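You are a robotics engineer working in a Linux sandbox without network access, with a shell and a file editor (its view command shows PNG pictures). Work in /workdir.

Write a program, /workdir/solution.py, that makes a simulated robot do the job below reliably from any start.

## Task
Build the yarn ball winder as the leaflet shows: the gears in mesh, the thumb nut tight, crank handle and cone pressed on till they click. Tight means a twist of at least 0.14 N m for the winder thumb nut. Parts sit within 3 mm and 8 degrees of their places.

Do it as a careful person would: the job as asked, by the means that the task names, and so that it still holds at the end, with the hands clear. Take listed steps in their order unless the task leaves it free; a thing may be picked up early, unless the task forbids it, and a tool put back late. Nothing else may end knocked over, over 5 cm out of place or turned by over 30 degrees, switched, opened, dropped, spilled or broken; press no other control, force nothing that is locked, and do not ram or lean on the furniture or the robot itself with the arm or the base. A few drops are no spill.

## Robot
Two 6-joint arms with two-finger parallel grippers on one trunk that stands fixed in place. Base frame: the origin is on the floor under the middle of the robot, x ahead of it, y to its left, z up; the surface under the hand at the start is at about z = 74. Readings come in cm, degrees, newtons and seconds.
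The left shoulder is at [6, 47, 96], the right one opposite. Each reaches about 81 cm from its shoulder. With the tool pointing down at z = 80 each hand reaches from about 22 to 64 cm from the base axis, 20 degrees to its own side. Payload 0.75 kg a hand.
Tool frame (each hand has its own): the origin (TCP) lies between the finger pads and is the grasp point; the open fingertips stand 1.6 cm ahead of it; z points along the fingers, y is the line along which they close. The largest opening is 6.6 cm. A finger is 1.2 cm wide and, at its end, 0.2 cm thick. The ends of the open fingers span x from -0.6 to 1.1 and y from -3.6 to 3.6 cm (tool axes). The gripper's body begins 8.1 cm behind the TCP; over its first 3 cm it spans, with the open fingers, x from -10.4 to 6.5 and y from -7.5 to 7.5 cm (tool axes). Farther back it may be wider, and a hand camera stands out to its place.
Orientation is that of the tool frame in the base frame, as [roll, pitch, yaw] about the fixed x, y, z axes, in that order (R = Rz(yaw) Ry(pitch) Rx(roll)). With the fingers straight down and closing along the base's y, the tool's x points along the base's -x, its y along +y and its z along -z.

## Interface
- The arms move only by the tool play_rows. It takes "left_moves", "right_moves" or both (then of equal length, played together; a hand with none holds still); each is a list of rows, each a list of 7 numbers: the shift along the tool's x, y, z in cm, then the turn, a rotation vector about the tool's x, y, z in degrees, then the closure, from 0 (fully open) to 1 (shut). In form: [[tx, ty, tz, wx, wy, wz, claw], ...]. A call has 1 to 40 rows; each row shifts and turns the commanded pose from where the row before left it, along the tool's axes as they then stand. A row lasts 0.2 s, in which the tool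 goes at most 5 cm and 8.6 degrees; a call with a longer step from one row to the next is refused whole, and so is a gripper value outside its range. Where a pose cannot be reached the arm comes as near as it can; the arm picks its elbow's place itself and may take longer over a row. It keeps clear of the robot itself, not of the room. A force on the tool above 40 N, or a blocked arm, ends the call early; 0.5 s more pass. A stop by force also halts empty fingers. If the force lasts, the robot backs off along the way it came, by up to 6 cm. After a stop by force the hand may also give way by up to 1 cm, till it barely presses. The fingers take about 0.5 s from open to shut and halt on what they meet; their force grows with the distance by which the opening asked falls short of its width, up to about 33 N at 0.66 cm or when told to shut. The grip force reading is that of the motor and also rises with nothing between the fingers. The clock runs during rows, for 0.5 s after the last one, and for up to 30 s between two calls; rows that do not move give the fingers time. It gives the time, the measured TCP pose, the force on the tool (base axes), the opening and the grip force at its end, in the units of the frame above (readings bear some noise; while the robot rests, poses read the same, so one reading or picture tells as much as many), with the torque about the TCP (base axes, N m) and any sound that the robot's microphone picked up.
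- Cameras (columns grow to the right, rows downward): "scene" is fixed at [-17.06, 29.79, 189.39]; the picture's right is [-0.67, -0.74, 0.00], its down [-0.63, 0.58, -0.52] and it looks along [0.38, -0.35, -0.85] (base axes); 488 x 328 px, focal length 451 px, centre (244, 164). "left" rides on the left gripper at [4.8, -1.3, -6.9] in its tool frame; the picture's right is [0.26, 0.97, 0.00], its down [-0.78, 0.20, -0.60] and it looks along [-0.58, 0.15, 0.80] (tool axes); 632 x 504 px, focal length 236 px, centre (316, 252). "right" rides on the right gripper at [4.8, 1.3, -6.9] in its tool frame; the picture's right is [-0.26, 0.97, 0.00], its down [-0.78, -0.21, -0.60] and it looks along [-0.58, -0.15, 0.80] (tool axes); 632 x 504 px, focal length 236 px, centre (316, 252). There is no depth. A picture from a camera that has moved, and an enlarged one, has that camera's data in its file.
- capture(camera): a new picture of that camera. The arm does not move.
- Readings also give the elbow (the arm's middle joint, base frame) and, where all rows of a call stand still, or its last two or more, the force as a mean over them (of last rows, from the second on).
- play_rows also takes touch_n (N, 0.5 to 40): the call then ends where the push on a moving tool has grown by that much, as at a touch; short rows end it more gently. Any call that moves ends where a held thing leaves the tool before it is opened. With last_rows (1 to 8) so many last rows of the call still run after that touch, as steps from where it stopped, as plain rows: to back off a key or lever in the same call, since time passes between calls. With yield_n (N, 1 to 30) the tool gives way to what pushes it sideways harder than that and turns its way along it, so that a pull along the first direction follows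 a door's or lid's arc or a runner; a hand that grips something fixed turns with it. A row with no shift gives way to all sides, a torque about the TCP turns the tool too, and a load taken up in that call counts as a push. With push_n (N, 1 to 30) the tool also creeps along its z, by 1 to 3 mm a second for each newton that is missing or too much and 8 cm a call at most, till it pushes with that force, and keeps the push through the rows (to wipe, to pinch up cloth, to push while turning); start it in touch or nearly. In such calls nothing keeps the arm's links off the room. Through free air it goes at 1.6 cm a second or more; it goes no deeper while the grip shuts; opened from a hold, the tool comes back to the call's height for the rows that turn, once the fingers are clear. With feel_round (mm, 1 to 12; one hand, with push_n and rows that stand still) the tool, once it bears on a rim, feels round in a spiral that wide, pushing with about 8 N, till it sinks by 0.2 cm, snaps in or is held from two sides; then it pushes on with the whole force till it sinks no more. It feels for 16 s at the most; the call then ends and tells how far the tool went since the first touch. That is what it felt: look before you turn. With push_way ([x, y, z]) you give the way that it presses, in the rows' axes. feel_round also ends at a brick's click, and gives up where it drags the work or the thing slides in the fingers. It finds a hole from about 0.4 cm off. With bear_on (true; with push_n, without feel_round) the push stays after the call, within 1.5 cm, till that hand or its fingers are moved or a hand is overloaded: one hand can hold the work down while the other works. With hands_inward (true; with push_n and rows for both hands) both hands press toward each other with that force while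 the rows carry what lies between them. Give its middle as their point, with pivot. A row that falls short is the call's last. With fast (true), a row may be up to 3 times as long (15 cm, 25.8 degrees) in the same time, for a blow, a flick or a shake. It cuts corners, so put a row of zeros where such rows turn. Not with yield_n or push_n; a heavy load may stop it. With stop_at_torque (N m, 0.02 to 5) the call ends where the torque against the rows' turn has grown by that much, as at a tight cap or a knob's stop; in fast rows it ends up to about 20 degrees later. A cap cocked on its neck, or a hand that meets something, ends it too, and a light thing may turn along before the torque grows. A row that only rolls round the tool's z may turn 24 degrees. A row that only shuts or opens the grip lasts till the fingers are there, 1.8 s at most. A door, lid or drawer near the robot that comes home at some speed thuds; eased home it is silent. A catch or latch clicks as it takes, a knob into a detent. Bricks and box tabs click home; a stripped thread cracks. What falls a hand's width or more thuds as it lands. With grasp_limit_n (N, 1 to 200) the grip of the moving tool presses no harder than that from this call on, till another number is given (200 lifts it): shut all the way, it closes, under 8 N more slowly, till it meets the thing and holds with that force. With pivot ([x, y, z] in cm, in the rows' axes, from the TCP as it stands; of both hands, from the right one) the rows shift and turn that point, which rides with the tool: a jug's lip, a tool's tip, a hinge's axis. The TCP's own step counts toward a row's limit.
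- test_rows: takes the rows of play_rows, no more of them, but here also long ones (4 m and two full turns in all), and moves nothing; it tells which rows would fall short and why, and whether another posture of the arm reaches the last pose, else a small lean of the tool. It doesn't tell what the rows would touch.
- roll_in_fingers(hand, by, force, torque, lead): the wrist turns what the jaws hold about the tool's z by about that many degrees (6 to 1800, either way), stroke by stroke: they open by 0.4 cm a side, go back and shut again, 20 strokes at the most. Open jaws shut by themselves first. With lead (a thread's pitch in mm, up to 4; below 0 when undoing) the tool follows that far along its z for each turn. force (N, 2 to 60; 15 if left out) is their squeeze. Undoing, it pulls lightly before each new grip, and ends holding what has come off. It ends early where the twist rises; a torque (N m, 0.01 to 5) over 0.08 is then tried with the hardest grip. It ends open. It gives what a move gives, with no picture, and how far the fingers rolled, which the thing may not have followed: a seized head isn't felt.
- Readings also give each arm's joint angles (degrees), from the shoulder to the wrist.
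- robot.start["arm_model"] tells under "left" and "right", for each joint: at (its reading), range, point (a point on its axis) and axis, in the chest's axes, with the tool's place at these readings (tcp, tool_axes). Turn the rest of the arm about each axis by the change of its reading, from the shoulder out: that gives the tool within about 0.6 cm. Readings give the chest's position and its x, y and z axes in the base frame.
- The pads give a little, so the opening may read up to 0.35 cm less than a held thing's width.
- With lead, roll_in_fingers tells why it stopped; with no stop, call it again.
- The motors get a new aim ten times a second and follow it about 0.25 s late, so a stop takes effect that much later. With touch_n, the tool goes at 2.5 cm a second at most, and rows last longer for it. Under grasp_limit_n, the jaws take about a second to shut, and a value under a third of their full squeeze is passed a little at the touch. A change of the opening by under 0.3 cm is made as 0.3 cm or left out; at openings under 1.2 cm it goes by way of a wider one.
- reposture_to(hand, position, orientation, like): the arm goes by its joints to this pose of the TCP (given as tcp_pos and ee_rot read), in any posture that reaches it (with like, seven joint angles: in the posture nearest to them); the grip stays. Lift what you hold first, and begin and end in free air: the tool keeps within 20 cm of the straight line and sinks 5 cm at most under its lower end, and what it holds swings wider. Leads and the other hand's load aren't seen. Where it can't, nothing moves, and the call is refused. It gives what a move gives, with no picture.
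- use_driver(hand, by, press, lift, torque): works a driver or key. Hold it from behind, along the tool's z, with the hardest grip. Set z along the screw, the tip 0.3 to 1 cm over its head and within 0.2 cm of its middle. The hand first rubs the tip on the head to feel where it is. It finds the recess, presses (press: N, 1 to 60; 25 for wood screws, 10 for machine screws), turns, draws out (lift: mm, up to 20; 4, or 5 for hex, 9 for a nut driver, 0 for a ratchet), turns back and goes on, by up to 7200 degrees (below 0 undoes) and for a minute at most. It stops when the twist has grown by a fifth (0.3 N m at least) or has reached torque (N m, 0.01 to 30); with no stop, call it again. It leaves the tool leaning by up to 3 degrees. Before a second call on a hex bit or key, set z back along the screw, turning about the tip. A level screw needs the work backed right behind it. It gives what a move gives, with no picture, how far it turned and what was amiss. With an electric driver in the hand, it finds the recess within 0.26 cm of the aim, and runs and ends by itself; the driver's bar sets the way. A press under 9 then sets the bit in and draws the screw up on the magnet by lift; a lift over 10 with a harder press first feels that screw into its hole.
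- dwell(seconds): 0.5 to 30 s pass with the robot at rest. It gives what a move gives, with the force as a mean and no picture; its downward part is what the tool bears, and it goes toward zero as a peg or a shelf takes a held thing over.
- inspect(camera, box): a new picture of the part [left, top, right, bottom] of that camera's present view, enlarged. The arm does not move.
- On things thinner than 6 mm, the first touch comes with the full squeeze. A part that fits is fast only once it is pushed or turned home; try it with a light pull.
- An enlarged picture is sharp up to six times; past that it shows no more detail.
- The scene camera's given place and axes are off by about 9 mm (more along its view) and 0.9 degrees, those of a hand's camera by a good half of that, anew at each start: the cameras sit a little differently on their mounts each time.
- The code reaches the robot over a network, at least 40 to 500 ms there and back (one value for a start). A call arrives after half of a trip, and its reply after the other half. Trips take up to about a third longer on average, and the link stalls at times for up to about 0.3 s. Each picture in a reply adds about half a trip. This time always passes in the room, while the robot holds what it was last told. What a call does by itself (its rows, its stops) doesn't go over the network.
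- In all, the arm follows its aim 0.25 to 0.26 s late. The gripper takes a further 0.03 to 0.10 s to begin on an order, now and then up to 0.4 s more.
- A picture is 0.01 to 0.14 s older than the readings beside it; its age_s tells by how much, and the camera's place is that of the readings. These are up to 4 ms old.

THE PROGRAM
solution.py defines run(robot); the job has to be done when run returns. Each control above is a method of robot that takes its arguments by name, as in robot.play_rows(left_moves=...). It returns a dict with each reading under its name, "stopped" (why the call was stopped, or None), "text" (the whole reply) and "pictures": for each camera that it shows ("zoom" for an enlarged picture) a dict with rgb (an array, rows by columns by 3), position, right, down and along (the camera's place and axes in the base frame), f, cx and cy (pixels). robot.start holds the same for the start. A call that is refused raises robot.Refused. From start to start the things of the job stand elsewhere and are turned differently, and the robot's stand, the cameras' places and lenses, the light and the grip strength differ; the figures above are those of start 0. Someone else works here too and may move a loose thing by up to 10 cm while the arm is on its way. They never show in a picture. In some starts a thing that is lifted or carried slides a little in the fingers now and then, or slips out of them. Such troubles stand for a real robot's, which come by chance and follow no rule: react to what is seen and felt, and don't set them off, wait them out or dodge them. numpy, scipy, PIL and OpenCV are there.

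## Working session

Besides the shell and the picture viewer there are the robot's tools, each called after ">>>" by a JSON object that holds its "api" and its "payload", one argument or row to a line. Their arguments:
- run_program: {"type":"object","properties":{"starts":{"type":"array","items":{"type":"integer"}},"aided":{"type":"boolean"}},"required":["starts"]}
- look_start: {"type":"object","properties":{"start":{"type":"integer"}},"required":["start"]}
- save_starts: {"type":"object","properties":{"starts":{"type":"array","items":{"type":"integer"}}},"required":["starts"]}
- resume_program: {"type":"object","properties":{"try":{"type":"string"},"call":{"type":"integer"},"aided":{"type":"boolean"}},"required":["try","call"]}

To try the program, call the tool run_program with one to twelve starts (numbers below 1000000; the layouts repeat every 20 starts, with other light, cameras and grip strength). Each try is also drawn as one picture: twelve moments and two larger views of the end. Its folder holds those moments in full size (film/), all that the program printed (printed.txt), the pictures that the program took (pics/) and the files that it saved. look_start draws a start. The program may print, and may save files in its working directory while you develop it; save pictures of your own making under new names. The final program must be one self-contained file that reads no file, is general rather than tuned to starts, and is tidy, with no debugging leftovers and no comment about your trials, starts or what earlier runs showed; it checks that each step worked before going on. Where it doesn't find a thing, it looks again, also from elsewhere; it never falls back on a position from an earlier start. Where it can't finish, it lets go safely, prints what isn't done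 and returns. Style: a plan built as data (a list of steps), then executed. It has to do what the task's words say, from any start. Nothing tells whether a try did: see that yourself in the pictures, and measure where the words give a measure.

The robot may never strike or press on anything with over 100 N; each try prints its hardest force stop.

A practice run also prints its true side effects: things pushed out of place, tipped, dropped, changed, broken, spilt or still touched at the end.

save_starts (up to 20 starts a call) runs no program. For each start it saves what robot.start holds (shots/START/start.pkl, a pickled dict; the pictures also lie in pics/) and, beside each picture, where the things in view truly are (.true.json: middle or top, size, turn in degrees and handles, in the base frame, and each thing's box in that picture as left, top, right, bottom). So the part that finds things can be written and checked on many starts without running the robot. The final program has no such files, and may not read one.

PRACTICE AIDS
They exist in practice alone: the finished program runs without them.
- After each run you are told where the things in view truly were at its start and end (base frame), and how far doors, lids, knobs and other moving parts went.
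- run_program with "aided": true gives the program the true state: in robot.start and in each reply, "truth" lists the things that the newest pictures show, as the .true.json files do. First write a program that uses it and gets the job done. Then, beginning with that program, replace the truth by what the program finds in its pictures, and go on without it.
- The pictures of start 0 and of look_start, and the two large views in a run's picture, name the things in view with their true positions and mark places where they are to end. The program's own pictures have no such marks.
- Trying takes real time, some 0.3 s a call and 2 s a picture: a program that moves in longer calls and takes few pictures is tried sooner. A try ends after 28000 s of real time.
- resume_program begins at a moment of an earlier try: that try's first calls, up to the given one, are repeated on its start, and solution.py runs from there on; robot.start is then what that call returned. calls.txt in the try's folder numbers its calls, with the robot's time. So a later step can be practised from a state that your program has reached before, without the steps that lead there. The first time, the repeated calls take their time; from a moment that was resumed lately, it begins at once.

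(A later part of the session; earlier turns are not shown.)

```bash
cd /workdir && cat m/f_finding.py m/g_bench.py
```

```text
# ---------------------------------------------------------------- finding things

GRID_STEP = 0.25
GRID = np.stack(np.meshgrid(np.arange(15, 90, GRID_STEP), np.arange(-61, 30, GRID_STEP), indexing="ij"), -1)
FLAT_TOPS = {BASE.name: DECK, HOLDER.name: 1.8, LARGE_GEAR.name: 1.0}
Find = namedtuple("Find", "pose merit")


def grid_at(height, every=1):
    cells = GRID[::every, ::every]
    return np.dstack([cells, np.full(cells.shape[:2], height)])


def colours_at(view, points):
    """The colour at these points, in the terms of Kind.colour."""
    if not hasattr(view, "table_colour"):
        table = grid_at(TABLE, 6)[8:32].reshape(-1, 3)
        table = table[view.shows(table)]
        seen = sample(view.soft, view.pixels(table)[None])[0] if len(table) > 20 else view.soft.reshape(-1, 3)[::97]
        logs = 2 * np.log(seen)
        greyness = np.linalg.norm(np.diff(logs, axis=1), axis=1) + 0.3 * abs(logs[:, 1] - np.median(logs[:, 1]))
        view.table_colour = np.median(logs[greyness <= np.quantile(greyness, 0.6)], axis=0)
    logs = 2 * np.log(sample(view.soft, view.pixels(points))) - view.table_colour
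    return np.stack([logs[..., 0] - logs[..., 1], logs[..., 1] - logs[..., 2], logs[..., 1]], -1)


def likeness(view, kind, points):
    """From 0 to 1, how well the colour at these points suits the kind."""
    colours, (low, high) = colours_at(view, points), np.array(kind.colour).T
    return np.clip(np.minimum(colours - low, high - colours) / [0.08, 0.1, 0.25] + 0.5, 0, 1).prod(-1)


def ground(places, things):
    """The places, each at the height of the table or of the flat top of one of the things."""
    points = np.reshape(places, (-1, 3)) * [1, 1, 0] + TABLE * UP
    for thing in things:
        if thing.name in FLAT_TOPS and tilt_of(thing.pose) < 5 * DEG:
            top = thing.pose[2, 3] + FLAT_TOPS[thing.name]
            over = thing.shape.distance(apply(invert(thing.pose), points * [1, 1, 0] + (top - 0.3) * UP)) < 0
            points[over, 2] = np.maximum(points[over, 2], top)
    return points.reshape(np.shape(places))


def patches(view, kind, screens, count, floor=None):
    """The places where the view has the best patches of the kind's colour and size: on the table, or on floor."""
    floor = grid_at(TABLE) if floor is None else floor
    cells = floor + UP * min(apply(kind.rests[0], kind.shape.middle)[2], 2)
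    shown = view.shows(cells[::2, ::2].reshape(-1, 3), screens).reshape(cells[::2, ::2].shape[:2]).astype(np.float32)
    shown = cv2.erode(cv2.resize(shown, GRID.shape[1::-1]), np.ones((3, 3)))
    like = (likeness(view, kind, cells) * shown).astype(np.float32)
    sigma = kind.size / GRID_STEP
    merit = cv2.GaussianBlur(like, (0, 0), 0.55 * sigma) - 1.2 * cv2.GaussianBlur(like, (0, 0), 1.5 * sigma)
    places = []
    while len(places) < count and merit.max() > 0.04:
        places.append(floor[np.unravel_index(merit.argmax(), merit.shape)])
        merit[np.linalg.norm(GRID - places[-1][:2], axis=2) < 1.3 * kind.size + 0.5] = 0
    return places


def colour_share(view, kind, pose, screens):
    """How much of the thing, if it were there, has its colour."""
    corners = kind.shape.corners
    inner = apply(pose, np.r_[0.75 * corners + 0.25 * kind.shape.middle, 0.55 * corners + 0.45 * kind.shape.middle])
    inner = inner[view.shows(inner, screens)]
    return likeness(view, kind, inner[None]).mean() if len(inner) else 0.0


def rest_weight(kind, pose, height=0.12):
    """How firmly lying on a flat top fixes a pose. A rod may be propped up on something."""
    if tilt_of(pose) > 45 * DEG and kind is not CONE:
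        return spread((3, 3, 0.5), 10)
    return spread((3, 3, height), (0.7, 0.7, 15))


def best_twin(views, kind, pose, screens):
    twins = [pose @ frame(rot_z(angle)) for angle in around(kind.twins)]
    support = [sum((agreement_in(view, kind.shape, twin, screens) - 0.35).sum() for view in views) for twin in twins]
    return twins[np.argmax(support)] if max(support) > support[0] + 3 else pose


def match(view, kind, place, reach, screens):
    """The best way in which the kind fits the view near place, or None."""
    fits = []
    for rest in kind.rests:
        headings = kind.headings if len(kind.rests) == 1 or tilt_of(rest) > 0 else [0]
        poses = search(view, kind.shape, [resting(kind, rest, place, h) for h in headings], reach, screens)
        fits += [fit([view], kind.shape, pose, rest_weight(kind, pose), screens, slack=0.35)
                 for pose in poses[:1 if len(headings) < 6 else 3]]
    return max(fits, key=lambda found: found.score, default=None)


def merit_of(views, kind, pose, screens):
    """How well edges and colour agree with this pose in all the views that show the place."""
    total = weights = 0.0
    middle = apply(pose, kind.shape.middle)
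    for view in views:
        sketch = apply(pose, kind.shape.corners)
        share = view.shows(sketch, screens).mean()
        if share > 0.4:
            found = fit([view], kind.shape, pose, spread((0.3, 0.3, 0.1), (0.5, 0.5, 2)), screens, slack=0.3)
            weight = share ** 2 * min(view.scale(middle) / 12, 1.5)
            total += weight * (found.score + 0.3 * colour_share(view, kind, found.pose, screens))
            weights += weight
    return total / (weights + 0.15)


def detect(views, kind, screens, extra_places=(), count=3, floor=None):
    """Everything in the views that may be of this kind, the likeliest first."""
    finds = []
    for view in views:
        places = [(place, 0.6 * kind.size + 0.8) for place in patches(view, kind, screens, count, floor)]
        places += [(place, 5) for place in extra_places if view.shows(place[None] + UP, screens)[0]]
        for place, reach in places:
            found = match(view, kind, place, reach, screens)
            if found and found.score > 0.22:
                finds.append((found.score * min(found.count / 60, 1), found.pose))
    ranked = []
    for _, pose in sorted(finds, key=lambda item: -item[0])[:14]:
        same = [np.linalg.norm(apply(pose, kind.shape.middle) - apply(other.pose, kind.shape.middle)) < 0.5
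                and pose[:3, 2] @ other.pose[:3, 2] > 0.98 and (kind.twins > 1 or pose[:3, 0] @ other.pose[:3, 0] > 0.98)
                for other in ranked]
        if not any(same):
            pose = best_twin(views, kind, pose, screens)
            ranked.append(Find(pose, merit_of(views, kind, pose, screens)))
    return sorted(ranked, key=lambda find: -find.merit)


# ---------------------------------------------------------------- calibration

# A thing's pose in the camera's frame, with its weight. fingers: the thing is the hand's own fingertips.
Sighting = namedtuple("Sighting", "arm joints seen weight fingers")

USUAL_ERRORS = np.r_[np.full(6, 1.5), 0.01, 0.15, 0.3, 1, 1, 0.01] * DEG
USUAL_ERRORS = np.r_[USUAL_ERRORS, np.full(3, 0.4), np.full(3, 0.4 * DEG)]


def sighting(view, shape, found, fingers=False):
    """A sighting whose weight allows for what the arm's model leaves out."""
    lever = np.eye(6)
    lever[:3, 3:] = np.cross(apply(found.pose, shape.middle) - view.tool[:3, 3], np.eye(3))
    doubt = np.linalg.inv(spread(0.02, 0.25) if fingers else spread(0.06, 0.12))
    weight = np.linalg.inv(np.linalg.inv(found.weight + spread(30, 90)) + lever @ doubt @ lever.T)
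    return Sighting(view.arm, view.joints, invert(view.camera) @ found.pose, weight, fingers)


def calibrate(arms, base, sightings):
    """Finds the arms' errors and the base's pose that explain all the sightings best."""
    def misfit(seen, errors, base_step):
        tool = seen.arm.tool_at(seen.joints, errors)
        pose = tool if seen.fingers else twist(base_step, base.pose[:3, 3]) @ base.pose
        centre = pose[:3, 3] if seen.fingers else apply(pose, base.shape.middle)
        return difference(tool @ seen.arm.mount(errors) @ seen.seen, pose, centre)

    for _ in range(3):
        level = difference(frame(rot_z(heading_of(base.pose)), np.r_[base.pose[:2, 3], TABLE]), base.pose,
                           base.pose[:3, 3])
        firmness = np.r_[np.tile(USUAL_ERRORS, len(arms)), 50, 50, 0.05, 1e-4, 1e-4, 1] ** -2.0
        normal = np.diag(firmness)
        pull = firmness * np.r_[np.concatenate([-arm.errors for arm in arms]), level]
        for seen in sightings:
            columns = np.r_[18 * arms.index(seen.arm) + np.arange(18), np.arange(-6, 0)]
            miss = misfit(seen, seen.arm.errors, np.zeros(6))
            slopes = np.array([misfit(seen, seen.arm.errors + d[:18], d[18:]) - miss for d in np.eye(24) * 1e-5]) / 1e-5
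            weight = seen.weight / (1 + miss @ seen.weight @ miss / 40)
            normal[np.ix_(columns, columns)] += slopes @ weight @ slopes.T
            pull[columns] -= slopes @ weight @ miss
        step = np.linalg.solve(normal, pull)
        for number, arm in enumerate(arms):
            arm.errors = arm.errors + step[18 * number:18 * number + 18]
        base.put(twist(step[-6:], base.pose[:3, 3]) @ base.pose)


def sight_fingers(views):
    """Measures the open fingertips in the mean of several like views, where only they stay sharp."""
    view = views[0]
    mean = View(view.arm, {"rgb": np.mean([other.rgb for other in views], axis=0), "f": view.focal,
                           "cx": view.centre[0], "cy": view.centre[1]})
    shape = finger_edges(view.arm.opening)
    nearer = [shifted(mean.tool, mean.camera[:3, 2] * step) for step in np.arange(-1.8, 1.9, 0.2)]
    start = search(mean, shape, nearer, 1.5, level=False, faint=1.2)[0]
    found = fit([mean], shape, start, spread(1, 0.5), slack=0.1)
    return sighting(mean, shape, found, fingers=True), found


def sight_base(view, base, screens, reach):
    """Measures the base in a view in which it may be off by up to reach."""
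    start = base.pose
    if reach > 0.5:
        turned = [twist(np.r_[0, 0, 0, 0, 0, a * DEG * reach / 5], base.middle) @ start for a in range(-8, 9, 2)]
        start = next(iter(search(view, base.shape, turned, reach, screens, level=False)), start)
    return fit([view], base.shape, start, spread(reach, reach), screens, slack=0.15 + 0.12 * reach)


def find_base(views):
    """The base's pose from the view that shows it best, before any calibration; or None."""
    fits = []
    for view in views:
        for place in patches(view, BASE, (), 2):
            poses = [resting(BASE, frame(), place, heading) for heading in BASE.headings]
            for pose in search(view, BASE.shape, poses, 6)[:1]:
                along = [pose @ frame(rot_z(twin), (x, 0, 0)) for twin in around(2) for x in range(-9, 10, 3)]
                for start in search(view, BASE.shape, along, 3)[:4]:
                    found = fit([view], BASE.shape, start, spread(3, 3), slack=1.2)
                    fits.append(fit([view], BASE.shape, found.pose, spread(3, 3), slack=0.5))
    fits = [found for found in fits if found.score > 0.45 and found.count > 150]
    return max(fits, key=lambda found: found.score * found.count).pose if fits else None


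def find_leaflet(view):
    """The leaflet's pose from a view towards the back of the table, or None."""
    poses = [resting(LEAFLET, frame(), (x, y, TABLE), heading)
             for x in (60, 70, 80, 90) for y in range(-32, 13, 4) for heading in LEAFLET.headings]
    fits = [fit([view], LEAFLET.shape, pose, rest_weight(LEAFLET, pose), slack=1)
            for pose in search(view, LEAFLET.shape, poses, 5.5)[:12]]
    best = max(fits, key=lambda found: found.score * found.count, default=None)
    return best.pose if best and best.score > 0.5 else None



# ---------------------------------------------------------------- moving among the things

WALL = -62.0
LOW_FLOOR, HIGH_FLOOR = TABLE - 0.3, TABLE + 12
ROBOT_DECK = Kind("robot's deck", Shape().box((-20, 18.5), (-62, 62), (80.5, 83.5)), None, 0, UPRIGHT, [0])
PARKING = {"left": hand_pose((27, 33, 106), -15, 0), "right": hand_pose((27, -36, 106), 15, 0)}
TRAVEL_LEVELS = (0, 79, 81, 83, 86, 90, 95, 100, 106)


class Bench:
    """The two arms and everything that is known to stand around them.

    arm is the one at work. The hands stay above floor, which is high while things are being sought.
    home is where the calibration put the base; each close look at the base may shift it a little from there.
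    """

    def __init__(self, robot):
        self.robot = robot
        self.arms = [Arm(robot, "right"), Arm(robot, "left")]
        self.things = [Thing(ROBOT_DECK, frame())]
        self.floor = HIGH_FLOOR
        self.base = self.home = self.lost = None

    def named(self, name):
        return [thing for thing in self.things if thing.name == name]

    def others(self, *left_out):
        return [thing for thing in self.things if thing not in left_out]

    def loose(self, kind=None):
        return [thing for thing in self.things if thing.kind.grips and not thing.fitted and kind in (None, thing.kind)]

    def lose(self, part):
        """Forgets where the part is, but for a hint as to where to look first."""
        part.put(part.pose)
        self.lost = part
        self.things = self.others(part, *self.named(HOLDER.name) * (part.kind is GUIDE))

    def room(self, tools, points, left_out=()):
        """For each tool pose, by how much the points (x, y, z, room needed) stay clear of everything."""
        places = np.einsum("kij,nj->kni", tools[:, :3, :3], points[:, :3]) + tools[:, None, :3, 3]
        gaps = np.minimum(places[..., 2] - self.floor, places[..., 1] - WALL)
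        for thing in self.others(*left_out):
            local = apply(invert(thing.pose), places)
            near = ((local > thing.shape.corners.min(0) - 3) & (local < thing.shape.corners.max(0) + 3)).all(-1)
            if near.any():
                gaps[near] = np.minimum(gaps[near], thing.shape.distance(local[near]))
        return np.minimum(gaps - points[:, 3], 2).min(1)

    def route(self, arm, start, goal, points, left_out=(), margin=1.0):
        """The lowest clear way between two tool poses, as joint angles at its corners; or None."""
        ends = np.array([start, goal])
        at_ends = self.room(ends, points, left_out) - 0.15
        for widening, level in product((0.2, 0.03), TRAVEL_LEVELS):
            if 0 < level < ends[:, 2, 3].min():
                continue
            raised = [shifted(pose, UP * max(level - pose[2, 3], 0)) for pose in ends]
            middle = [np.clip(arm.joints_at(pose), JOINT_LOW, JOINT_HIGH) for pose in raised]
            corners = [arm.joints_at(start), *middle, arm.joints_at(goal)]
            tools = np.array([arm.tool_at(q, arm.errors) for q in eased(corners, 1.5 * DEG)])
            gone = np.linalg.norm(tools[:, None, :3, 3] - ends[:, :3, 3], axis=2)
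            if (self.room(tools, points, left_out) >= np.minimum((at_ends + widening * gone).min(1), margin)).all():
                return corners
        return None

    def travel(self, arm, goal):
        """Takes the hand, with whatever it holds, to the goal; the other hand gets out of its way first."""
        for other in self.arms:
            if other is not arm and np.linalg.norm((other.pose - PARKING[other.side])[:3, 3]) > 4:
                self.arm = other
                self.go(other, PARKING[other.side])
        self.arm = arm
        self.go(arm, goal)

    def go(self, arm, goal):
        points = moving_points(round(arm.opening, 1), arm.held, arm.held and arm.held.local)
        corners = self.route(arm, arm.pose, goal, points, [arm.held])
        if corners is None:
            raise Setback(f"the {arm.side} hand has no clear way")
        arm.follow(eased(corners, (3 if arm.held else 4) * DEG), rest=2)
        arm.learn_lag()


def eased(corners, step):
    """Joint angles along the corners, about step apart, slowing down at each corner."""
    path = [corners[0]]
    for a, b in zip(corners, corners[1:]):
        span = abs((b - a) * [1, 1, 1, 0.6, 0.6, 0.5]).max()
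        if span > 0.05 * DEG:
            shares = np.linspace(0, 1, int(span / step) + 4)[1:]
            path += [a + (b - a) * share ** 2 * (3 - 2 * share) for share in shares]
    return path


def moving_points(opening, held=None, local=None):
    """The points of the hand, and of the thing that it holds at the pose local."""
    if held is None:
        return hand_points(opening)
    skin = apply(local, np.r_[held.shape.corners, held.shape.points])
    return np.r_[hand_points(opening), np.c_[skin, np.zeros(len(skin))]]


def strain(q):
    """The cost of a posture: it rises near the ends of the joints' ranges, and is infinite beyond them."""
    room = np.minimum(q - JOINT_LOW, JOINT_HIGH - q)
    return np.where(room.min(-1) > 0, np.exp(-abs(room) / (10 * DEG)).sum(-1), np.inf)
```

```bash
cd /workdir && cat m/h_looking.py m/i_planning.py
```

```text
# ---------------------------------------------------------------- looking

OVERVIEWS = {"right": [((27, -36, 106), 15, 0), ((41, -38, 106), 15, 12), ((44, -18, 106), 15, 28),
                       ((38, -12, 104), 20, 8), ((26, -10, 106), 15, 0)],
             "left": [((27, 16, 106), -15, 0), ((41, 16, 106), -15, 14)]}
SECOND_VIEWS = {"right": [((30, -46, 101), 0, 0), ((48, -40, 101), 0, 20), ((48, -24, 101), 40, 25),
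                          ((34, -24, 101), -20, 0), ((42, -4, 101), 50, 25)],
                "left": [((46, 18, 101), -30, 28), ((40, 2, 101), -50, 25), ((28, 4, 101), -30, 0)]}
WANTED = ((LARGE_GEAR, 1), (HOLDER, 1), (GUIDE, 1), (SMALL_GEAR, 1), (CONE, 1), (SPACER, 2), (NUT, 1), (CRANK, 1))
CONVINCING = 0.6


def enlarged(arm, box):
    return arm.robot.inspect(camera=arm.side, box=[int(edge) for edge in box])["pictures"]["zoom"]


def look(arm, points):
    """A view that is enlarged as far as it can be and still show the points."""
    size = arm.picture_size
    local = apply(invert(arm.pose @ arm.mount(arm.errors)), points)
    pixels = np.clip(local[:, :2] / np.maximum(local[:, 2:], 1) * arm.focal + size / 2, 0, size)
    span = size * np.clip(((np.ptp(pixels, axis=0) + 24) / size).max(), 0.25, 1)
    corner = np.clip((pixels.min(0) + pixels.max(0) - span) / 2, 0, size - span)
    return View(arm, enlarged(arm, np.r_[corner, corner + span].round()))


def surroundings(thing, margin):
    """The corners of a box that reaches margin beyond the thing, sideways."""
    corners = apply(thing.pose, thing.shape.corners)
    return np.concatenate([corners + [x, y, 0] for x in (-margin, margin) for y in (-margin, margin)])


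def overview(arm):
    """All that the camera sees beyond the fingers, put together from two enlarged halves."""
    width, height = arm.picture_size
    halves = [enlarged(arm, (left, 0, left + width / 2, height / 2)) for left in (0, width / 2)]
    left, right = [np.asarray(half["rgb"], float) for half in halves]
    right *= np.median((left[:, -1] + 1) / (right[:, 0] + 1), axis=0)
    return View(arm, {**halves[0], "rgb": np.hstack([left, right]).clip(0, 255).astype(np.uint8)})


def sweep(bench, stations, fingers=None):
    """Overviews from all the stations. If given, fingers collects close views of each hand's fingertips."""
    views = []
    for arm in bench.arms:
        for number, station in enumerate(stations[arm.side]):
            bench.travel(arm, hand_pose(*station))
            if arm.claw:
                arm.grip(FULL_OPENING)
            views.append(overview(arm))
            if fingers is not None and number < 3:
                fingers[arm].append(View(arm, enlarged(arm, np.r_[0.25 * arm.picture_size, 0.75 * arm.picture_size])))
    return views


def vantages(bench, arm, point, distance):
    """Reachable, clear hand poses from which the camera sees the point at that distance, past the fingers."""
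    mount = arm.mount(arm.errors)
    aim = apply(mount, unit(np.array([0, -0.45, 1])) * distance)
    poses = np.array([hand_pose(point, heading, tilt) @ frame(place=-aim)
                      for heading in range(-180, 180, 20) for tilt in (0, 12, 24, 36, 48, -12, -24, -36)])
    poses = poses[joint_room(joints_for(arm.shoulder, poses)) > 6 * DEG]
    return poses[bench.room(poses, hand_points(FULL_OPENING)) > 1] if len(poses) else poses


def varied(arm, poses, count):
    """That many of the poses, in postures as different as may be."""
    if not len(poses):
        return []
    joints, chosen = joints_for(arm.shoulder, poses) * [2, 2, 2, 1, 1, 0.5], []
    apart = np.linalg.norm(joints - np.median(joints, axis=0), axis=1) * -1
    while len(chosen) < min(count, len(poses)):
        chosen.append(apart.argmax())
        apart = np.linalg.norm(joints[:, None] - joints[chosen], axis=2).min(1)
    return sorted(poses[chosen], key=lambda pose: joints_for(arm.shoulder, pose)[5])


def calibrate_on_base(bench, views, fingers, reaches):
    for reach in reaches:
        fits = [(view, sight_base(view, bench.base, (), reach)) for view in views]
        calibrate(bench.arms, bench.base, fingers + [sighting(view, BASE.shape, found) for view, found in fits
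                                                     if found.score > 0.4 and found.count > 90])
        for view in views:
            view.update()
    bench.home = bench.base.pose


def find_things(bench, views):
    """Adds what is still missing, as far as the views show it. Returns whether nothing is missing then."""
    for kind, count in WANTED:
        finds = candidates(bench, views, kind)
        while len(bench.named(kind.name)) < count and (find := next(finds, None)):
            thing = Thing(kind, settled(kind, find.pose))
            if find.merit > CONVINCING and all(np.linalg.norm(thing.middle - other.middle) > 1.5
                                               for other in bench.named(kind.name)):
                note("found", thing, find.merit, thing.middle, tilt_of(thing.pose) / DEG)
                bench.things.append(thing)
    return all(len(bench.named(kind.name)) == count for kind, count in WANTED)


def candidates(bench, views, kind):
    """What may be of the kind: first where it is to be expected, then wherever it may have fallen."""
    screens = bench.things
    if kind is HOLDER:
        yield from detect(views, FULL_HOLDER, screens)
    for holder in bench.named(HOLDER.name) if kind is GUIDE else ():
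        yield Find(holder.pose @ GUIDE_IN_HOLDER, merit_of(views, kind, holder.pose @ GUIDE_IN_HOLDER, screens))
    tops = [apply(bench.base.pose, (x, 0, DECK)) for x in (-9, 0, 9)]
    yield from detect(views, kind, screens, tops * (kind.colour == BASE.colour))
    tops += [apply(gear.pose, (x, 0, 1)) for gear in bench.named(LARGE_GEAR.name) for x in (-4, 4)]
    yield from detect(views, kind, screens, tops, 5, ground(grid_at(TABLE), screens))


def seek_missing(bench):
    """Seeks what is missing: first around the place where a part was lost, then all over the table."""
    arm, lost, views = bench.arm, bench.lost, []
    bench.floor, bench.lost = HIGH_FLOOR, None
    try:
        for pose in varied(arm, vantages(bench, arm, lost.middle, 30), 2) if lost else ():
            bench.travel(arm, pose)
            arm.grip(FULL_OPENING)
            views.append(look(arm, surroundings(lost, 11)))
        for stations in (OVERVIEWS, SECOND_VIEWS):
            if find_things(bench, views):
                return
            views += sweep(bench, stations)
        find_things(bench, views)
    finally:
        bench.floor = LOW_FLOOR


def survey(bench):
    """Finds the base, calibrates both arms on it, and finds all the parts."""
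    for arm in bench.arms:
        arm.anchor()
    del bench.things[1:]
    close_views = {arm: [] for arm in bench.arms}
    views = sweep(bench, OVERVIEWS, close_views)
    fingers = [sight_fingers(close_views[arm])[0] for arm in bench.arms]
    pose = find_base(views)
    if pose is None:
        views += sweep(bench, SECOND_VIEWS)
        pose = find_base(views)
    if pose is None:
        raise Setback("the base is nowhere to be seen")
    bench.base = Thing(BASE, pose)
    calibrate_on_base(bench, views, fingers, (5, 1.5))
    leaflet = find_leaflet(max(views, key=lambda view: view.camera[0, 2]))
    bench.things += [bench.base] + ([] if leaflet is None else [Thing(LEAFLET, leaflet)])
    of_base = []
    for arm, count in zip(bench.arms[::-1], (4, 6)):
        for pose in varied(arm, vantages(bench, arm, bench.base.middle, 25), count):
            bench.travel(arm, pose)
            of_base.append(look(arm, surroundings(bench.base, 1)))
    calibrate_on_base(bench, views + of_base, fingers, (3, 1, 0.4))
    if not find_things(bench, views + of_base):
        find_things(bench, views + of_base + sweep(bench, SECOND_VIEWS))
    bench.floor = LOW_FLOOR


# ---------------------------------------------------------------- planning a move

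# host: what the part sits on. place: where, in the host's frame. depth: how far it slides on.
# turns: gives the turns about its axis that the part may have there.
# catch: how far above its place it stops until it is screwed or pressed home. lean: the hand's greatest lean there.
Seat = namedtuple("Seat", "host place depth turns catch lean", defaults=(0.0, 90))

# grasp: the tool's pose in the part's frame. width: the part's, between the fingers.
# opening: that of the fingers as they come and go. goal: the pose that the part is to have.
# seat: the seat in which the move ends; None for a halt on the table.
Move = namedtuple("Move", "part arm grasp width opening cost goal seat", defaults=(None, None))

STAND_OFFS = (8.0, 3.0)
HOVER = 0.7
FINGER_GAPS = ((1.3, 0.0), (0.6, 3.0))
PAD_MIDDLE = 0.2
DETOUR_COST, DEAD_END_COST = 1.5, 12.0


def any_turn(bench):
    return around(24)


def either_way(bench):
    return around(2)


def pin_outwards(bench):
    """The large gear's turns that keep its pin away from the small gear."""
    return np.arange(-105, 106, 7.5) * DEG


def in_mesh(bench):
    """The small gear's turns at which its teeth fall between those of the large gear."""
    large = heading_of(invert(bench.base.pose) @ bench.named(LARGE_GEAR.name)[0].pose)
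    return (np.pi - 32 * large) / 14 + around(14)


def seated_poses(bench, seat):
    host = bench.named(seat.host.name)[0]
    place = apply(host.pose, seat.place)
    return np.array([frame(bench.base.pose[:3, :3] @ rot_z(turn), place) for turn in seat.turns(bench)])


@cache
def hand_hull(opening):
    points = hand_points(opening)
    return points[ConvexHull(points[:, :3]).vertices]


def above_table(tools, opening):
    hull = hand_hull(opening)
    return (tools[:, 2, :3] @ hull[:, :3].T - hull[:, 3]).min(1) + tools[:, 2, 3] > LOW_FLOOR


def grasps_of(part, grip, opening):
    """The tool's poses in the part's frame, with the fingertips as deep as the part and its support allow."""
    def depth(height, tool):
        corner = abs(tool[2, :2]) @ [0.67, opening / 2 + 0.3]
        return (height - 0.17 - corner) / max(-tool[2, 2], 0.01)

    aim = np.array([0, 0, grip.height])
    above_support = apply(part.pose, aim)[2] - apply(part.pose, part.shape.corners)[:, 2].min()
    grasps = []
    for skew, side, lean in product(grip.skews, around(grip.sides), np.union1d(grip.leans, np.negative(grip.leans))):
        own = frame(rot_x(skew * DEG) @ rot_z(side) @ rot_y(np.pi - lean * DEG), aim)
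        deep = min(depth(grip.height - grip.floor, own), depth(above_support, part.pose @ own), grip.depth)
        if deep > 0.35 and (part.pose @ own)[2, 2] < 0.1 and (not skew or tilt_of(part.pose) > 45 * DEG):
            grasps.append(own @ frame(place=(-PAD_MIDDLE, 0, deep - 1.6)))
    grasps = np.array(grasps).reshape(-1, 4, 4)
    return grasps[above_table(part.pose @ grasps, opening)]


def lean_of(tools):
    return np.arccos(np.clip(-tools[..., 2, 2], -1, 1)) / DEG


def lean_cost(tools, easy_lean):
    """Leaning costs a little, and soon a lot once the hand comes down near the table."""
    return (lean_of(tools) / easy_lean) ** 2 + (np.maximum(lean_of(tools) - 50, 0) / 12) ** 2


def lift_of(part):
    """How far the part has to rise before it is free."""
    return 1.0 + (part.seat.depth if part.seat else 1.6 if part.kind is GUIDE else 0.2)


def stations_cost(arm, stations):
    """The strain of working through the stations, and the joint angles at the first."""
    joints = [joints_for(arm.shoulder, tools) - arm.errors[:6] for tools in stations]
    smooth = np.max([abs(q - joints[0]).max(-1) for q in joints], axis=0) < 45 * DEG
    return np.where(smooth, np.max([strain(q) for q in joints], axis=0), np.inf), joints[0]


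def crowding(bench, stations, points, left_out=()):
    """The cost of little room around the hand: high if it may graze something, infinite if it would hit it."""
    room = np.min([bench.room(tools, points, left_out) for tools in stations], axis=0)
    return np.interp(room, (-0.3, -0.01, 0, 0.4), (25, 10, 0.4, 0), left=np.inf)


def taking_costs(bench, arm, picks, lift, points, left_out=()):
    """For each tool pose, the cost of closing in on it and lifting a part from there."""
    stations = [picks, shifted(picks, UP * lift)] + [backed(picks, by) for by in STAND_OFFS]
    costs = stations_cost(arm, stations)[0]
    usable = np.isfinite(costs)
    if usable.any():
        costs[usable] += crowding(bench, [tools[usable] for tools in stations], points, left_out)
    return 0.7 * costs + lean_cost(picks, 60)


def grips_on(bench, part, gap):
    """All the ways in which a hand could grip the part as it lies, whatever is around it."""
    for grip in part.kind.grips:
        opening = round(grip.width + grip.spare + gap, 2)
        grasps = grasps_of(part, grip, opening)
        for arm in bench.arms if len(grasps) else ():
            yield Move(part, arm, grasps, grip.width, opening, grip.cost)


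def ways_to_take(bench, part, gap):
    """The grips on the part that are in reach and clear of everything; for a held part, the one that it is in."""
    if part.carrier in bench.arms:
        arm = part.carrier
        return [Move(part, arm, invert(part.local), arm.opening, min(round(arm.opening + gap, 1), FULL_OPENING), 0.0)]
    ways = []
    for grips in () if bench.arm.held else grips_on(bench, part, gap):
        costs = taking_costs(bench, grips.arm, part.pose @ grips.grasp, lift_of(part), hand_points(grips.opening))
        ways += [grips._replace(grasp=grasp, cost=grips.cost + cost)
                 for grasp, cost in zip(grips.grasp, costs) if np.isfinite(cost)]
    return ways


def blindness(way):
    """The cost of a grip in which the camera looks along a tall part, so that its lower end is hidden."""
    eye, heights = (way.grasp @ way.arm.given_mount)[:3, 3], way.part.shape.corners[:, 2]
    return 0.5 * np.ptp(heights) * max(1 - np.arctan2(np.hypot(*eye[:2]), eye[2] - heights.min()) / (20 * DEG), 0)


def rise_at(seat):
    """From how far above its goal a part comes straight down: on a seat, or (None) on the table."""
    return HOVER + (seat.depth if seat else 0.6)


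def ways_to_goals(way, goals, penalties, seat, count=40):
    """The cheapest moves that begin with this grip and end within reach and above the table."""
    tools = goals @ way.grasp
    cost, joints = stations_cost(way.arm, [tools, shifted(tools, UP * rise_at(seat)), backed(tools, 4)])
    cost += lean_cost(tools, 25) + blindness(way) if seat else lean_cost(tools, 60)
    cost[(lean_of(tools) > (seat.lean if seat else 90) + 1) | ~above_table(tools, way.opening)] = np.inf
    cost += way.cost + penalties + 0.03 * abs(joints - joints_for(way.arm.shoulder, way.part.pose @ way.grasp)).sum(-1)
    return [way._replace(goal=goals[k], cost=cost[k], seat=seat)
            for k in np.argsort(cost)[:count] if np.isfinite(cost[k])]


def placing_cost(bench, move):
    """The move's cost, with that of the crowding where it ends."""
    tool = move.goal @ move.grasp
    stations = np.array([tool, shifted(tool, UP * rise_at(move.seat)), backed(tool, 4)])
    return move.cost + crowding(bench, [stations], hand_points(move.opening), [move.part]).max()


def has_route(bench, move):
    part = move.part
    lifted = shifted(part.pose @ move.grasp, UP * (0 if move.arm.held else lift_of(part)))
    points = moving_points(round(move.width, 1), part, invert(move.grasp))
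    return bench.route(move.arm, lifted, shifted(move.goal @ move.grasp, UP * rise_at(move.seat)), points, [part])


def best_move(bench, part, goals, penalties, seat=None):
    """The cheapest way to take the part and bring it to one of the goals; or None."""
    best = None
    for gap, surcharge in FINGER_GAPS:
        if not len(goals) or (best and best.cost < surcharge + 2):
            break
        moves = [move for way in ways_to_take(bench, part, gap)
                 for move in ways_to_goals(way, goals, penalties + surcharge, seat)]
        routes = 0
        for move in sorted(moves, key=lambda option: option.cost)[:1500]:
            to_beat = best.cost - 0.02 if best else np.inf
            if routes > 25 or move.cost > to_beat:
                break
            move = move._replace(cost=placing_cost(bench, move))
            if move.cost < to_beat:
                routes += 1
                best = move if has_route(bench, move) else best
    return best


def onward_costs(bench, part, poses, seat):
    """For poses in which the part rests alike, the cost of bringing it from there to the seat."""
    there, goals = Thing(part.kind, poses[0]), seated_poses(bench, seat)
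    costs = np.full(len(poses), np.inf)
    for grips in grips_on(bench, there, FINGER_GAPS[0][0]):
        if grips.cost >= 2:
            continue
        moves = [move._replace(part=part) for grasp in grips.grasp
                 for move in ways_to_goals(grips._replace(grasp=grasp), goals, 0, seat, 3)]
        good = {}
        for move in sorted(moves, key=lambda option: option.cost)[:150]:
            lean = round(lean_of(move.grasp)), np.sign(move.grasp[2, 0]), part.kind is GUIDE and round(move.grasp[0, 1])
            if len(good) < 8 and lean not in good and placing_cost(bench, move) < move.cost + 1:
                good[lean] = move
        for move in good.values():
            costs = np.minimum(costs, move.cost + taking_costs(bench, move.arm, poses @ move.grasp, lift_of(there),
                                                               hand_points(move.opening)[::5], [part]))
    return costs


def resting_places(bench, part, seat):
    """Poses on free parts of the table, each with the cost of going on from there."""
    kind, shoulder = part.kind, bench.arms[0].shoulder
    places = np.array([[x, y, TABLE] for x in np.arange(26, 60, 2.5) for y in np.arange(-52, 12, 2.5)])
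    gaps = np.min([thing.shape.distance(apply(invert(thing.pose), places + UP * height))
                   for thing in bench.others(part) for height in (0.5, 4)], axis=0) - kind.shape.radius
    costs = 0.3 * np.maximum(5 - gaps, 0) + 0.012 * np.linalg.norm(places - part.middle, axis=1)
    remote = (np.maximum(abs(np.linalg.norm((places - shoulder)[:, :2], axis=1) - 43) - 5, 0) / 8) ** 2
    chosen = []
    for index in np.argsort(costs + 0.3 * remote):
        if gaps[index] > 1.5 and all(np.linalg.norm(places[index] - places[other]) > 3 for other in chosen):
            chosen.append(index)
    chosen = np.repeat(chosen[:50], 12).astype(int)
    goals, penalties = np.zeros((0, 4, 4)), np.zeros(0)
    for rest in kind.rests if len(chosen) else ():
        poses = np.array([resting(kind, rest, places[index], n * 30 * DEG) for n, index in enumerate(chosen)])
        onward = np.minimum(onward_costs(bench, part, poses, seat) if seat else np.inf, DEAD_END_COST + remote[chosen])
        goals, penalties = np.r_[goals, poses], np.r_[penalties, costs[chosen] + onward]
    return goals, penalties


def move_aside(bench, part, seat=None):
    """A move to a free place on the table; if a seat is given, to one from which that is easily reached."""
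    return best_move(bench, part, *resting_places(bench, part, seat))


def next_move(bench, part, seat):
    """The move to the seat; or to a halt on the table, if that makes the seat much easier to reach; or None."""
    direct = best_move(bench, part, seated_poses(bench, seat), 0.0, seat)
    if direct and (direct.cost < DETOUR_COST + 1 or part.kind is GUIDE):
        return direct
    aside = move_aside(bench, part, seat)
    return aside if aside and (not direct or aside.cost + DETOUR_COST - 1 < direct.cost) else direct


def choose_move(bench, parts, seat):
    """The best move for one of the parts; failing that, a move that takes a neighbour out of the way."""
    held = [bench.arm.held] if bench.arm.held else []
    moves = [next_move(bench, part, seat) for part in parts if part in held or not held]
    if not any(moves):
        others = held or [thing for thing in bench.loose() if thing not in parts and thing.kind is not GUIDE
                          and min(gap_between(thing, other) for other in [*parts, bench.base]) < 4]
        moves = [move_aside(bench, thing) for thing in others]
    if not any(moves):
        raise Setback(f"there is no way to move the {parts[0].name}")
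    return min(filter(None, moves), key=lambda move: move.cost)


def gap_between(a, b):
    skins = [apply(invert(one.pose) @ other.pose, np.r_[other.shape.corners, other.shape.points])
             for one, other in ((a, b), (b, a))]
    return min(a.shape.distance(skins[0]).min(), b.shape.distance(skins[1]).min())


def in_the_way(bench, part, stand_ins):
    """Whether the part lies on something, or the stand-ins would touch it or shut it in."""
    if rest_near(part.kind, part.pose, TABLE) is None:
        return True
    return bool(stand_ins) and (min(gap_between(part, other) for other in stand_ins) < 1 or not move_aside(bench, part))


def clearing_move(bench, seats):
    """Builds the winder in thought; returns a move for the first part that has to make room, or None."""
    things, stand_ins = bench.things, []
    for kind, seat in seats:
        for part in bench.loose(kind) if kind is not GUIDE else ():
            bench.things = stand_ins + things
            places = in_the_way(bench, part, stand_ins) and resting_places(bench, part, seat)
            bench.things = things
            move = places and best_move(bench, part, *places)
            if move:
                return move
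        bench.things = stand_ins + things
        poses = seated_poses(bench, seat)
        bench.things = things
        stand_ins.append(Thing(kind, poses[len(poses) // 2]))
    return None
```

```bash
cd /workdir && cat m/j_handling.py m/k_fastening.py
```

```text
# ---------------------------------------------------------------- measuring close up

SEEN, FAINTLY_SEEN = 0.36, 0.28
TOOTHED = (NUT, SMALL_GEAR, LARGE_GEAR)


def turned(part, turns):
    """The part's pose turned about its middle by each of the rotation vectors (degrees)."""
    return [twist(np.r_[0, 0, 0, turn * DEG], part.middle) @ part.pose for turn in turns]


def spins_of(part):
    """The turns about its own axis (degrees) by which a toothed part may have crept."""
    return (0, -4, 4, 8) if part.kind in TOOTHED else (0,)


def best_fit(views, kind, starts, weight, screens):
    fits = [fit(views, kind.shape, start, weight, screens, slack=0.3) for start in starts]
    best = max(fits, key=lambda found: found.score)
    return best._replace(pose=best_twin(views, kind, best.pose, screens))


def measure_loose(bench, part, reach):
    """Measures a part that should lie within reach of its known place."""
    view, screens = look(bench.arm, surroundings(part, reach)), bench.others(part)
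    angles = np.arange(-12, 13, 4)
    if part.kind in (SPACER, CRANK, CONE) and tilt_of(part.pose) < 45 * DEG:
        angles = [0]
    elif part.kind is CRANK:
        angles = np.r_[angles, angles + 180]
    elif part.kind in TOOTHED:
        angles = (part.kind.headings - part.kind.headings[2]) / DEG
    starts = [part.pose] + search(view, part.shape, turned(part, np.outer(angles, UP)), reach, screens)[:3]
    found = best_fit([view], part.kind, starts, rest_weight(part.kind, part.pose, 0.4), screens)
    note("loose", part, found)
    if found.score < SEEN:
        bench.lose(part)
        raise Setback(f"the {part.name} is not where it was")
    part.put(levelled(part.kind, found.pose))


def measure_held(bench):
    """Measures how the part sits in the fingers, where it may have slid or swung; returns the view."""
    arm, part = bench.arm, bench.arm.held
    view, closing = look(arm, surroundings(part, 1.3)), arm.pose[:3, 1]
    across, askew = np.cross(part.pose[:3, 2], closing), np.arcsin(part.pose[:3, 2] @ closing) / DEG
    straighter = np.linspace(0, -askew, int(abs(askew) / 6) + 1) if abs(askew) < 60 else [0]
    against_pads = np.r_[0, 0, 0, across] / (0.7 * DEG if abs(askew) < 6 else 4 * DEG)
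    fits = []
    for swings, reach, enough in ((range(-18, 19, 6), 0.8, 0.5), (range(-64, 65, 8), 1.8, 0)):
        turns = [swing * closing + angle * unit(across) for swing in swings for angle in straighter]
        poses = [pose @ frame(rot_z(spin * DEG)) for pose in turned(part, turns) for spin in spins_of(part)]
        starts = [part.pose] + search(view, part.shape, poses, reach, level=False)[:3]
        fits.append(best_fit([view], part.kind, starts, spread(0.3, 5) + np.outer(against_pads, against_pads),
                             bench.others(part)))
        if fits[-1].score > enough:
            break
    found = fits[-1] if fits[-1].score > fits[0].score + 0.08 else fits[0]
    note("held", part, found)
    if found.score > FAINTLY_SEEN:
        part.put(found.pose, arm)
    return view


def measure_winder(bench, close_view):
    """Measures how the gears on the base are turned, and then the base together with them."""
    base, whole = bench.base, base_shape()
    views = [look(bench.arm, surroundings(base, 0.5)), close_view]
    gears = [thing for thing in bench.things if thing.fitted and thing.kind in (LARGE_GEAR, SMALL_GEAR)]
    for gear in gears:
        riders = [thing for thing in bench.things if thing.carrier is gear and thing.kind is CRANK]
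        shape = Shape().add(gear.shape, frame())
        for rider in riders:
            shape.add(rider.shape, rider.local)
        starts = turned(gear, np.outer(gear.kind.headings - gear.kind.headings[2], UP) / DEG)
        found = best_fit(views, gear.kind._replace(shape=shape), starts, spread(0.15, (0.3, 0.3, 5)),
                         bench.others(gear, *riders))
        note("gear", gear, found)
        if found.score > SEEN and found.count > 30:
            gear.local = frame(rot_z(heading_of(invert(base.pose) @ found.pose)), gear.local[:3, 3])
        whole.add(gear.shape, gear.local)
    found = fit(views, whole, base.pose, spread(0.15, 0.3), bench.others(base, *gears), bench.home, slack=0.3)
    note("base", base, found)
    base.put(found.pose)


def put_on_seat(bench, part, height):
    """Notes that the part stands on the axis of its seat at that height."""
    host = bench.named(part.seat.host.name)[0]
    turn = rot_z(heading_of(invert(host.pose) @ part.pose))
    part.put(host.pose @ frame(turn, part.seat.place + height * UP), host)


def height_over_seat(bench, part):
    """Measures how far above its place a part on the winder is, from elsewhere if need be."""
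    arm, seat, screens = bench.arm, part.seat, bench.others(part)
    put_on_seat(bench, part, seat.catch)
    for vantage in [None, *varied(arm, vantages(bench, arm, part.middle, 18), 2)]:
        if vantage is not None:
            bench.travel(arm, vantage)
        view = look(arm, surroundings(part, 1.5))
        measure_winder(bench, view)
        starts = [part.pose @ frame(rot_z(spin * DEG), (0, 0, height - seat.catch))
                  for height in np.arange(0, seat.depth, 0.1) for spin in spins_of(part)]
        starts.sort(key=lambda pose: -agreement_in(view, part.shape, pose, screens).sum())
        found = best_fit([view], part.kind, starts[:5], spread((0.05, 0.05, 0.5), (1, 1, 5)), screens)
        height = found.pose[2, 3] - part.pose[2, 3] + seat.catch
        note("over", part, found, height)
        if found.score > SEEN:
            part.put(found.pose)
            put_on_seat(bench, part, height)
            return height
    bench.lose(part)
    raise Setback(f"the {part.name} is not on the winder")


# ---------------------------------------------------------------- taking and leaving parts

EMPTY = 0.7
HOPS = [0.06 * np.sqrt(n) * rot_z(2.4 * n)[0] for n in (0, 0, *range(1, 15))]


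def take(bench, move):
    """Closes in on the part, looking again on the way, grips it and lifts it free."""
    arm, part = move.arm, move.part
    planned = part.pose @ move.grasp
    bench.travel(arm, backed(planned, STAND_OFFS[0]))
    arm.grip(move.opening)
    for stand_off, reach in zip(STAND_OFFS, (1.5, 0.6)):
        arm.settle(backed(part.pose @ move.grasp, stand_off), within=0.3)
        measure_loose(bench, part, reach)
        drift = difference(part.pose @ move.grasp, planned, planned[:3, 3])
        if np.linalg.norm(drift[:3]) > 1.2 or np.linalg.norm(drift[3:]) > 12 * DEG:
            raise Setback(f"the {part.name} lies otherwise than it did")
    tool = part.pose @ move.grasp
    arm.settle(tool, within=0.12, tries=3, step=0.6)
    note("arrive", arm.pose[:3, 3] - tool[:3, 3])
    if np.linalg.norm((arm.pose - tool)[:3, 3]) > 0.7:
        raise Setback(f"the fingers are held up near the {part.name}")
    arm.grip(0)
    note("grip", arm.opening, move.width)
    if not max(move.width - 0.6, EMPTY) < arm.opening < move.opening - 0.25:
        raise Setback(f"the fingers have missed the {part.name}")
    part.put(part.pose, arm)
    arm.held = part
    lift_free(arm)
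    measure_held(bench)


def lift_free(arm):
    arm.glide(shifted(arm.pose, UP * (lift_of(arm.held) + 0.5)), step=0.4)
    arm.held.seat = None


def bring(arm, pose, **how):
    """Settles the hand so that the part which it holds has this pose."""
    arm.settle(pose @ invert(arm.held.local), arm.held.local[:3, 3], **how)


def let_go(arm, opening):
    arm.follow([arm.joints])
    arm.held.put(arm.held.pose)
    arm.held = None
    arm.grip(opening)


def withdraw(bench):
    """Draws the hand back along its fingers: by 4 cm, or further where that is free."""
    arm = bench.arm
    tools = np.array([backed(arm.pose, by) for by in (4, 6, 8)])
    free = bench.room(tools, hand_points(round(arm.opening, 1))) > 0
    free &= joint_room(joints_for(arm.shoulder, tools)) > 0
    arm.glide(tools[np.cumprod(free[1:]).sum()], step=0.6)


def set_down(bench, move):
    """Puts the held part on the table."""
    arm, part = move.arm, move.part
    above = shifted(move.goal, UP * rise_at(None))
    bench.travel(arm, above @ invert(part.local))
    measure_held(bench)
    bring(arm, above, within=0.2)
    arm.glide(shifted(move.goal, -0.3 * UP) @ invert(part.local), step=0.25)
    note("down", part.pose[:3, 3] - move.goal[:3, 3], difference(part.pose, move.goal, part.middle)[3:] / DEG)
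    let_go(arm, move.opening)
    part.put(move.goal)
    withdraw(bench)
    measure_loose(bench, part, 1.0)


def seated_pose(bench, move):
    """Of the poses that the part may have on its seat, the one nearest to the move's goal."""
    return max(seated_poses(bench, move.seat), key=lambda pose: np.trace(pose[:3, :3].T @ move.goal[:3, :3]))


def goal_in_view(bench, move):
    """Measures the held part and the winder in the same picture; returns the seated pose."""
    measure_winder(bench, measure_held(bench))
    return seated_pose(bench, move)


def line_up(bench, move, aside):
    """Holds the part just above the way in to its seat, but for aside; returns the pose that it then aims at."""
    arm, part = move.arm, move.part
    for _ in range(4):
        goal = shifted(goal_in_view(bench, move), aside)
        above = shifted(goal, UP * rise_at(move.seat))
        miss = difference(above, part.pose, part.pose[:3, 3])
        note("miss", miss[:3], miss[3:] / DEG)
        if np.linalg.norm(miss[:3]) < 0.35 and np.linalg.norm(miss[3:]) < 1.5 * DEG:
            break
        bring(arm, above, within=0.08, step=0.5)
    bring(arm, shifted(goal, UP * (move.seat.depth + 0.35)), within=0.08, tries=3, step=0.2)
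    note("lined", part.pose[:3, 3] - goal[:3, 3])
    return goal


def lower(bench, move, goal, height, step):
    """Lowers the held part to that height over the goal; returns whether it is seen to have slid that far."""
    arm, part, seat = move.arm, move.part, move.seat
    arm.glide(shifted(goal, UP * height) @ invert(part.local), step)
    goal, expected = goal_in_view(bench, move), max(height, seat.catch)
    note("lower", height, part.pose[:3, 3] - goal[:3, 3], difference(part.pose, goal, goal[:3, 3])[3:] / DEG, arm.reply[arm.side + "_wrist_force"])
    return part.pose[2, 3] - goal[2, 3] < expected + min(0.45, 0.6 * (seat.depth - expected))


def insert(bench, move):
    """Finds the way in, in hops; lowers the part as far as it slides by itself, and lets go of it."""
    arm, part, seat = move.arm, move.part, move.seat
    bench.travel(arm, shifted(move.goal, UP * rise_at(seat)) @ invert(part.local))
    for either in bench.arms:
        either.heard = ""
    for hop in HOPS:
        goal = line_up(bench, move, hop)
        part.seat = seat
        if lower(bench, move, goal, seat.depth - 0.65, 0.1):
            break
        arm.glide(shifted(arm.pose, UP * HOVER), step=0.3)
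        part.seat = None
    else:
        raise Setback(f"the {part.name} does not find its way in")
    if seat.depth - seat.catch > 0.65 and not lower(bench, move, seated_pose(bench, move), seat.catch - 0.2, 0.2):
        raise Setback(f"the {part.name} does not slide on")
    let_go(arm, move.opening)
    withdraw(bench)


def perform(bench, move):
    """Does the next half of a move: the taking, or, with the part in hand, the leaving."""
    note("move", move.part, move.arm.side, "held" if move.arm.held else "take", "seat" if move.seat else "table", round(lean_of(move.part.pose @ move.grasp)), round(lean_of(move.goal @ move.grasp)), float(move.cost), float(move.opening), move.part.middle, move.goal[:3, 3], round(tilt_of(move.goal) / DEG))
    if move.arm.held is None:
        take(bench, move)
    elif move.seat:
        insert(bench, move)
    else:
        set_down(bench, move)


def put_on(bench, kind, seat):
    """Sees to it that a part of this kind stands on the seat, as far down as it slides by itself; returns it."""
    for _ in range(12):
        if bench.lost or not bench.loose(kind):
            seek_missing(bench)
        parts = bench.loose(kind)
        if not parts:
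            raise Setback(f"the {kind.name} is nowhere to be seen")
        for part in parts:
            if part.seat is seat and height_over_seat(bench, part) < seat.catch + 0.3:
                return part
        perform(bench, choose_move(bench, parts, seat))
    raise Setback(f"the {kind.name} does not get to its place")


def recover(bench):
    """Gets the hand free after a setback. It keeps a part that it still holds."""
    arm, part = bench.arm, bench.arm.held
    arm.anchor()
    low = arm.pose[2, 3] < HIGH_FLOOR + 5
    if part:
        arm.grip(0)
        if arm.opening > EMPTY:
            return lift_free(arm) if low else None
        let_go(arm, 3)
        if not part.seat:
            bench.lose(part)
    elif arm.claw == 1:
        arm.grip(arm.opening + 1)
    if low:
        withdraw(bench)


# ---------------------------------------------------------------- fastening

NUT_OPENING = 3.8
NUT_TORQUE = 0.28
ROLL_STIFFNESS = 0.15 / DEG
FINGERTIP = np.array([0.35, 0, 1.6])


def over_nut(arm, nut, roll):
    """The upright tool pose in which the wrist, at this roll, turns about the nut's axis."""
    tool = frame(rot_y(np.pi), nut.pose[:3, 3] + 2.05 * UP)
    return tool @ frame(rot_z(roll - arm.joints_at(tool)[5]))


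def clear_stroke(bench, nut):
    """The first and last roll of the longest stroke in which the hand touches nothing."""
    rolls = np.arange(-150, 151, 10) * DEG
    clear = bench.room(np.array([over_nut(bench.arm, nut, roll) for roll in rolls]), hand_points(NUT_OPENING),
                       [nut, *bench.named(LARGE_GEAR.name)]) > 0.3
    stretches = np.split(np.arange(len(rolls)), np.flatnonzero(np.diff(clear)) + 1)
    longest = max(stretches, key=lambda stretch: clear[stretch].sum())
    return rolls[longest[0]], rolls[longest[-1]]


def holds_torque(arm):
    """Turns on, a little at a time; returns whether the twist rises well above that of a tight nut."""
    for _ in range(14):
        arm.roll(2.5 * DEG, 1.3 * DEG)
        by_lag = (arm.order[5] - arm.joints[5]) * ROLL_STIFFNESS
        by_motor = arm.reply[arm.side + "_ft_torque"][2]
        note("torque", by_lag, by_motor, arm.joints[5] / DEG)
        if min(by_lag, by_motor) > 0.7 * NUT_TORQUE and by_lag + by_motor > 2 * NUT_TORQUE:
            return True
    return False


def screw_down(bench, nut):
    """Runs the nut down its thread stroke by stroke, and tightens it."""
    arm, height, stopped = bench.arm, nut.local[2, 3] - nut.seat.place[2], False
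    first, last = clear_stroke(bench, nut)
    for _ in range(int(9 * 2 * np.pi / (last - first + 0.1)) + 3):
        tool = over_nut(arm, nut, first)
        if np.linalg.norm((arm.pose - tool)[:3, 3]) > 1:
            bench.travel(arm, backed(tool, 3))
            arm.grip(NUT_OPENING)
        arm.settle(tool, within=0.1, tries=3, step=0.6)
        arm.grip(0)
        if abs(arm.opening - 2.7) > 0.4:
            raise Setback("the fingers have missed the thumb nut")
        if height > nut.seat.catch - 0.15:
            arm.glide(shifted(arm.pose, -0.15 * UP))
        tight = (stopped or height < 0.05) and holds_torque(arm)
        stopped = not tight and arm.roll(last - arm.joints[5], 8 * DEG, stop_at_torque=0.1)
        note("stroke", height, tight, stopped, arm.joints[5] / DEG, arm.opening)
        arm.grip(NUT_OPENING)
        if stopped:
            arm.anchor()
        if tight:
            return withdraw(bench)
        arm.roll(first - arm.joints[5], 22 * DEG)
        height = height_over_seat(bench, nut)
    raise Setback("the thumb nut does not come tight")


def top_of(part):
    return apply(part.pose, UP * part.shape.corners[:, 2].max())


def pressing_way(bench, part):
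    """The arm that can best press on top of the part, and its pose with the shut fingertips at the origin."""
    hands = np.array([hand_pose((0, 0, 0), heading, tilt) @ frame(place=-FINGERTIP)
                      for heading in range(-180, 180, 15) for tilt in range(-32, 33, 8)])
    stations = [shifted(hands, top_of(part) + by * UP) for by in (-0.3, 3)]
    costs = crowding(bench, stations, hand_points(0), [part]) + lean_cost(hands, 15)
    costs = np.array([costs + stations_cost(arm, stations)[0] for arm in bench.arms])
    if not np.isfinite(costs.min()):
        raise Setback(f"no hand can press on the {part.name}")
    arm, hand = np.unravel_index(costs.argmin(), costs.shape)
    return bench.arms[arm], hands[hand]


def has_clicked(bench):
    return any(word in arm.heard for arm in bench.arms for word in ("snap", "click"))


def press_home(bench, part):
    """Presses on top of the part with the shut fingertips, harder and harder, till it clicks."""
    arm, hand = pressing_way(bench, part)
    bench.travel(arm, shifted(hand, top_of(part) + 3 * UP))
    height_over_seat(bench, part)
    bench.travel(arm, shifted(hand, top_of(part) + 3 * UP))
    arm.grip(0)
    arm.settle(shifted(hand, top_of(part) + 0.5 * UP), FINGERTIP, within=0.1, tries=3)
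    arm.glide(shifted(hand, top_of(part) - 0.2 * UP), step=0.2)
    for force in (8, 12, 15, 18, 21, 24, 27, 30, 30):
        arm.push(force)
        off = apply(arm.pose, FINGERTIP) - top_of(part)
        note("push", force, off, arm.heard, arm.reply["stopped"])
        if has_clicked(bench) or arm.reply["stopped"] or off[2] < -1.2:
            break
    arm.anchor()
    arm.glide(shifted(hand, top_of(part) + 5 * UP), step=0.6)
    arm.grip(4)
    if not has_clicked(bench):
        raise Setback(f"the {part.name} has not clicked")
```

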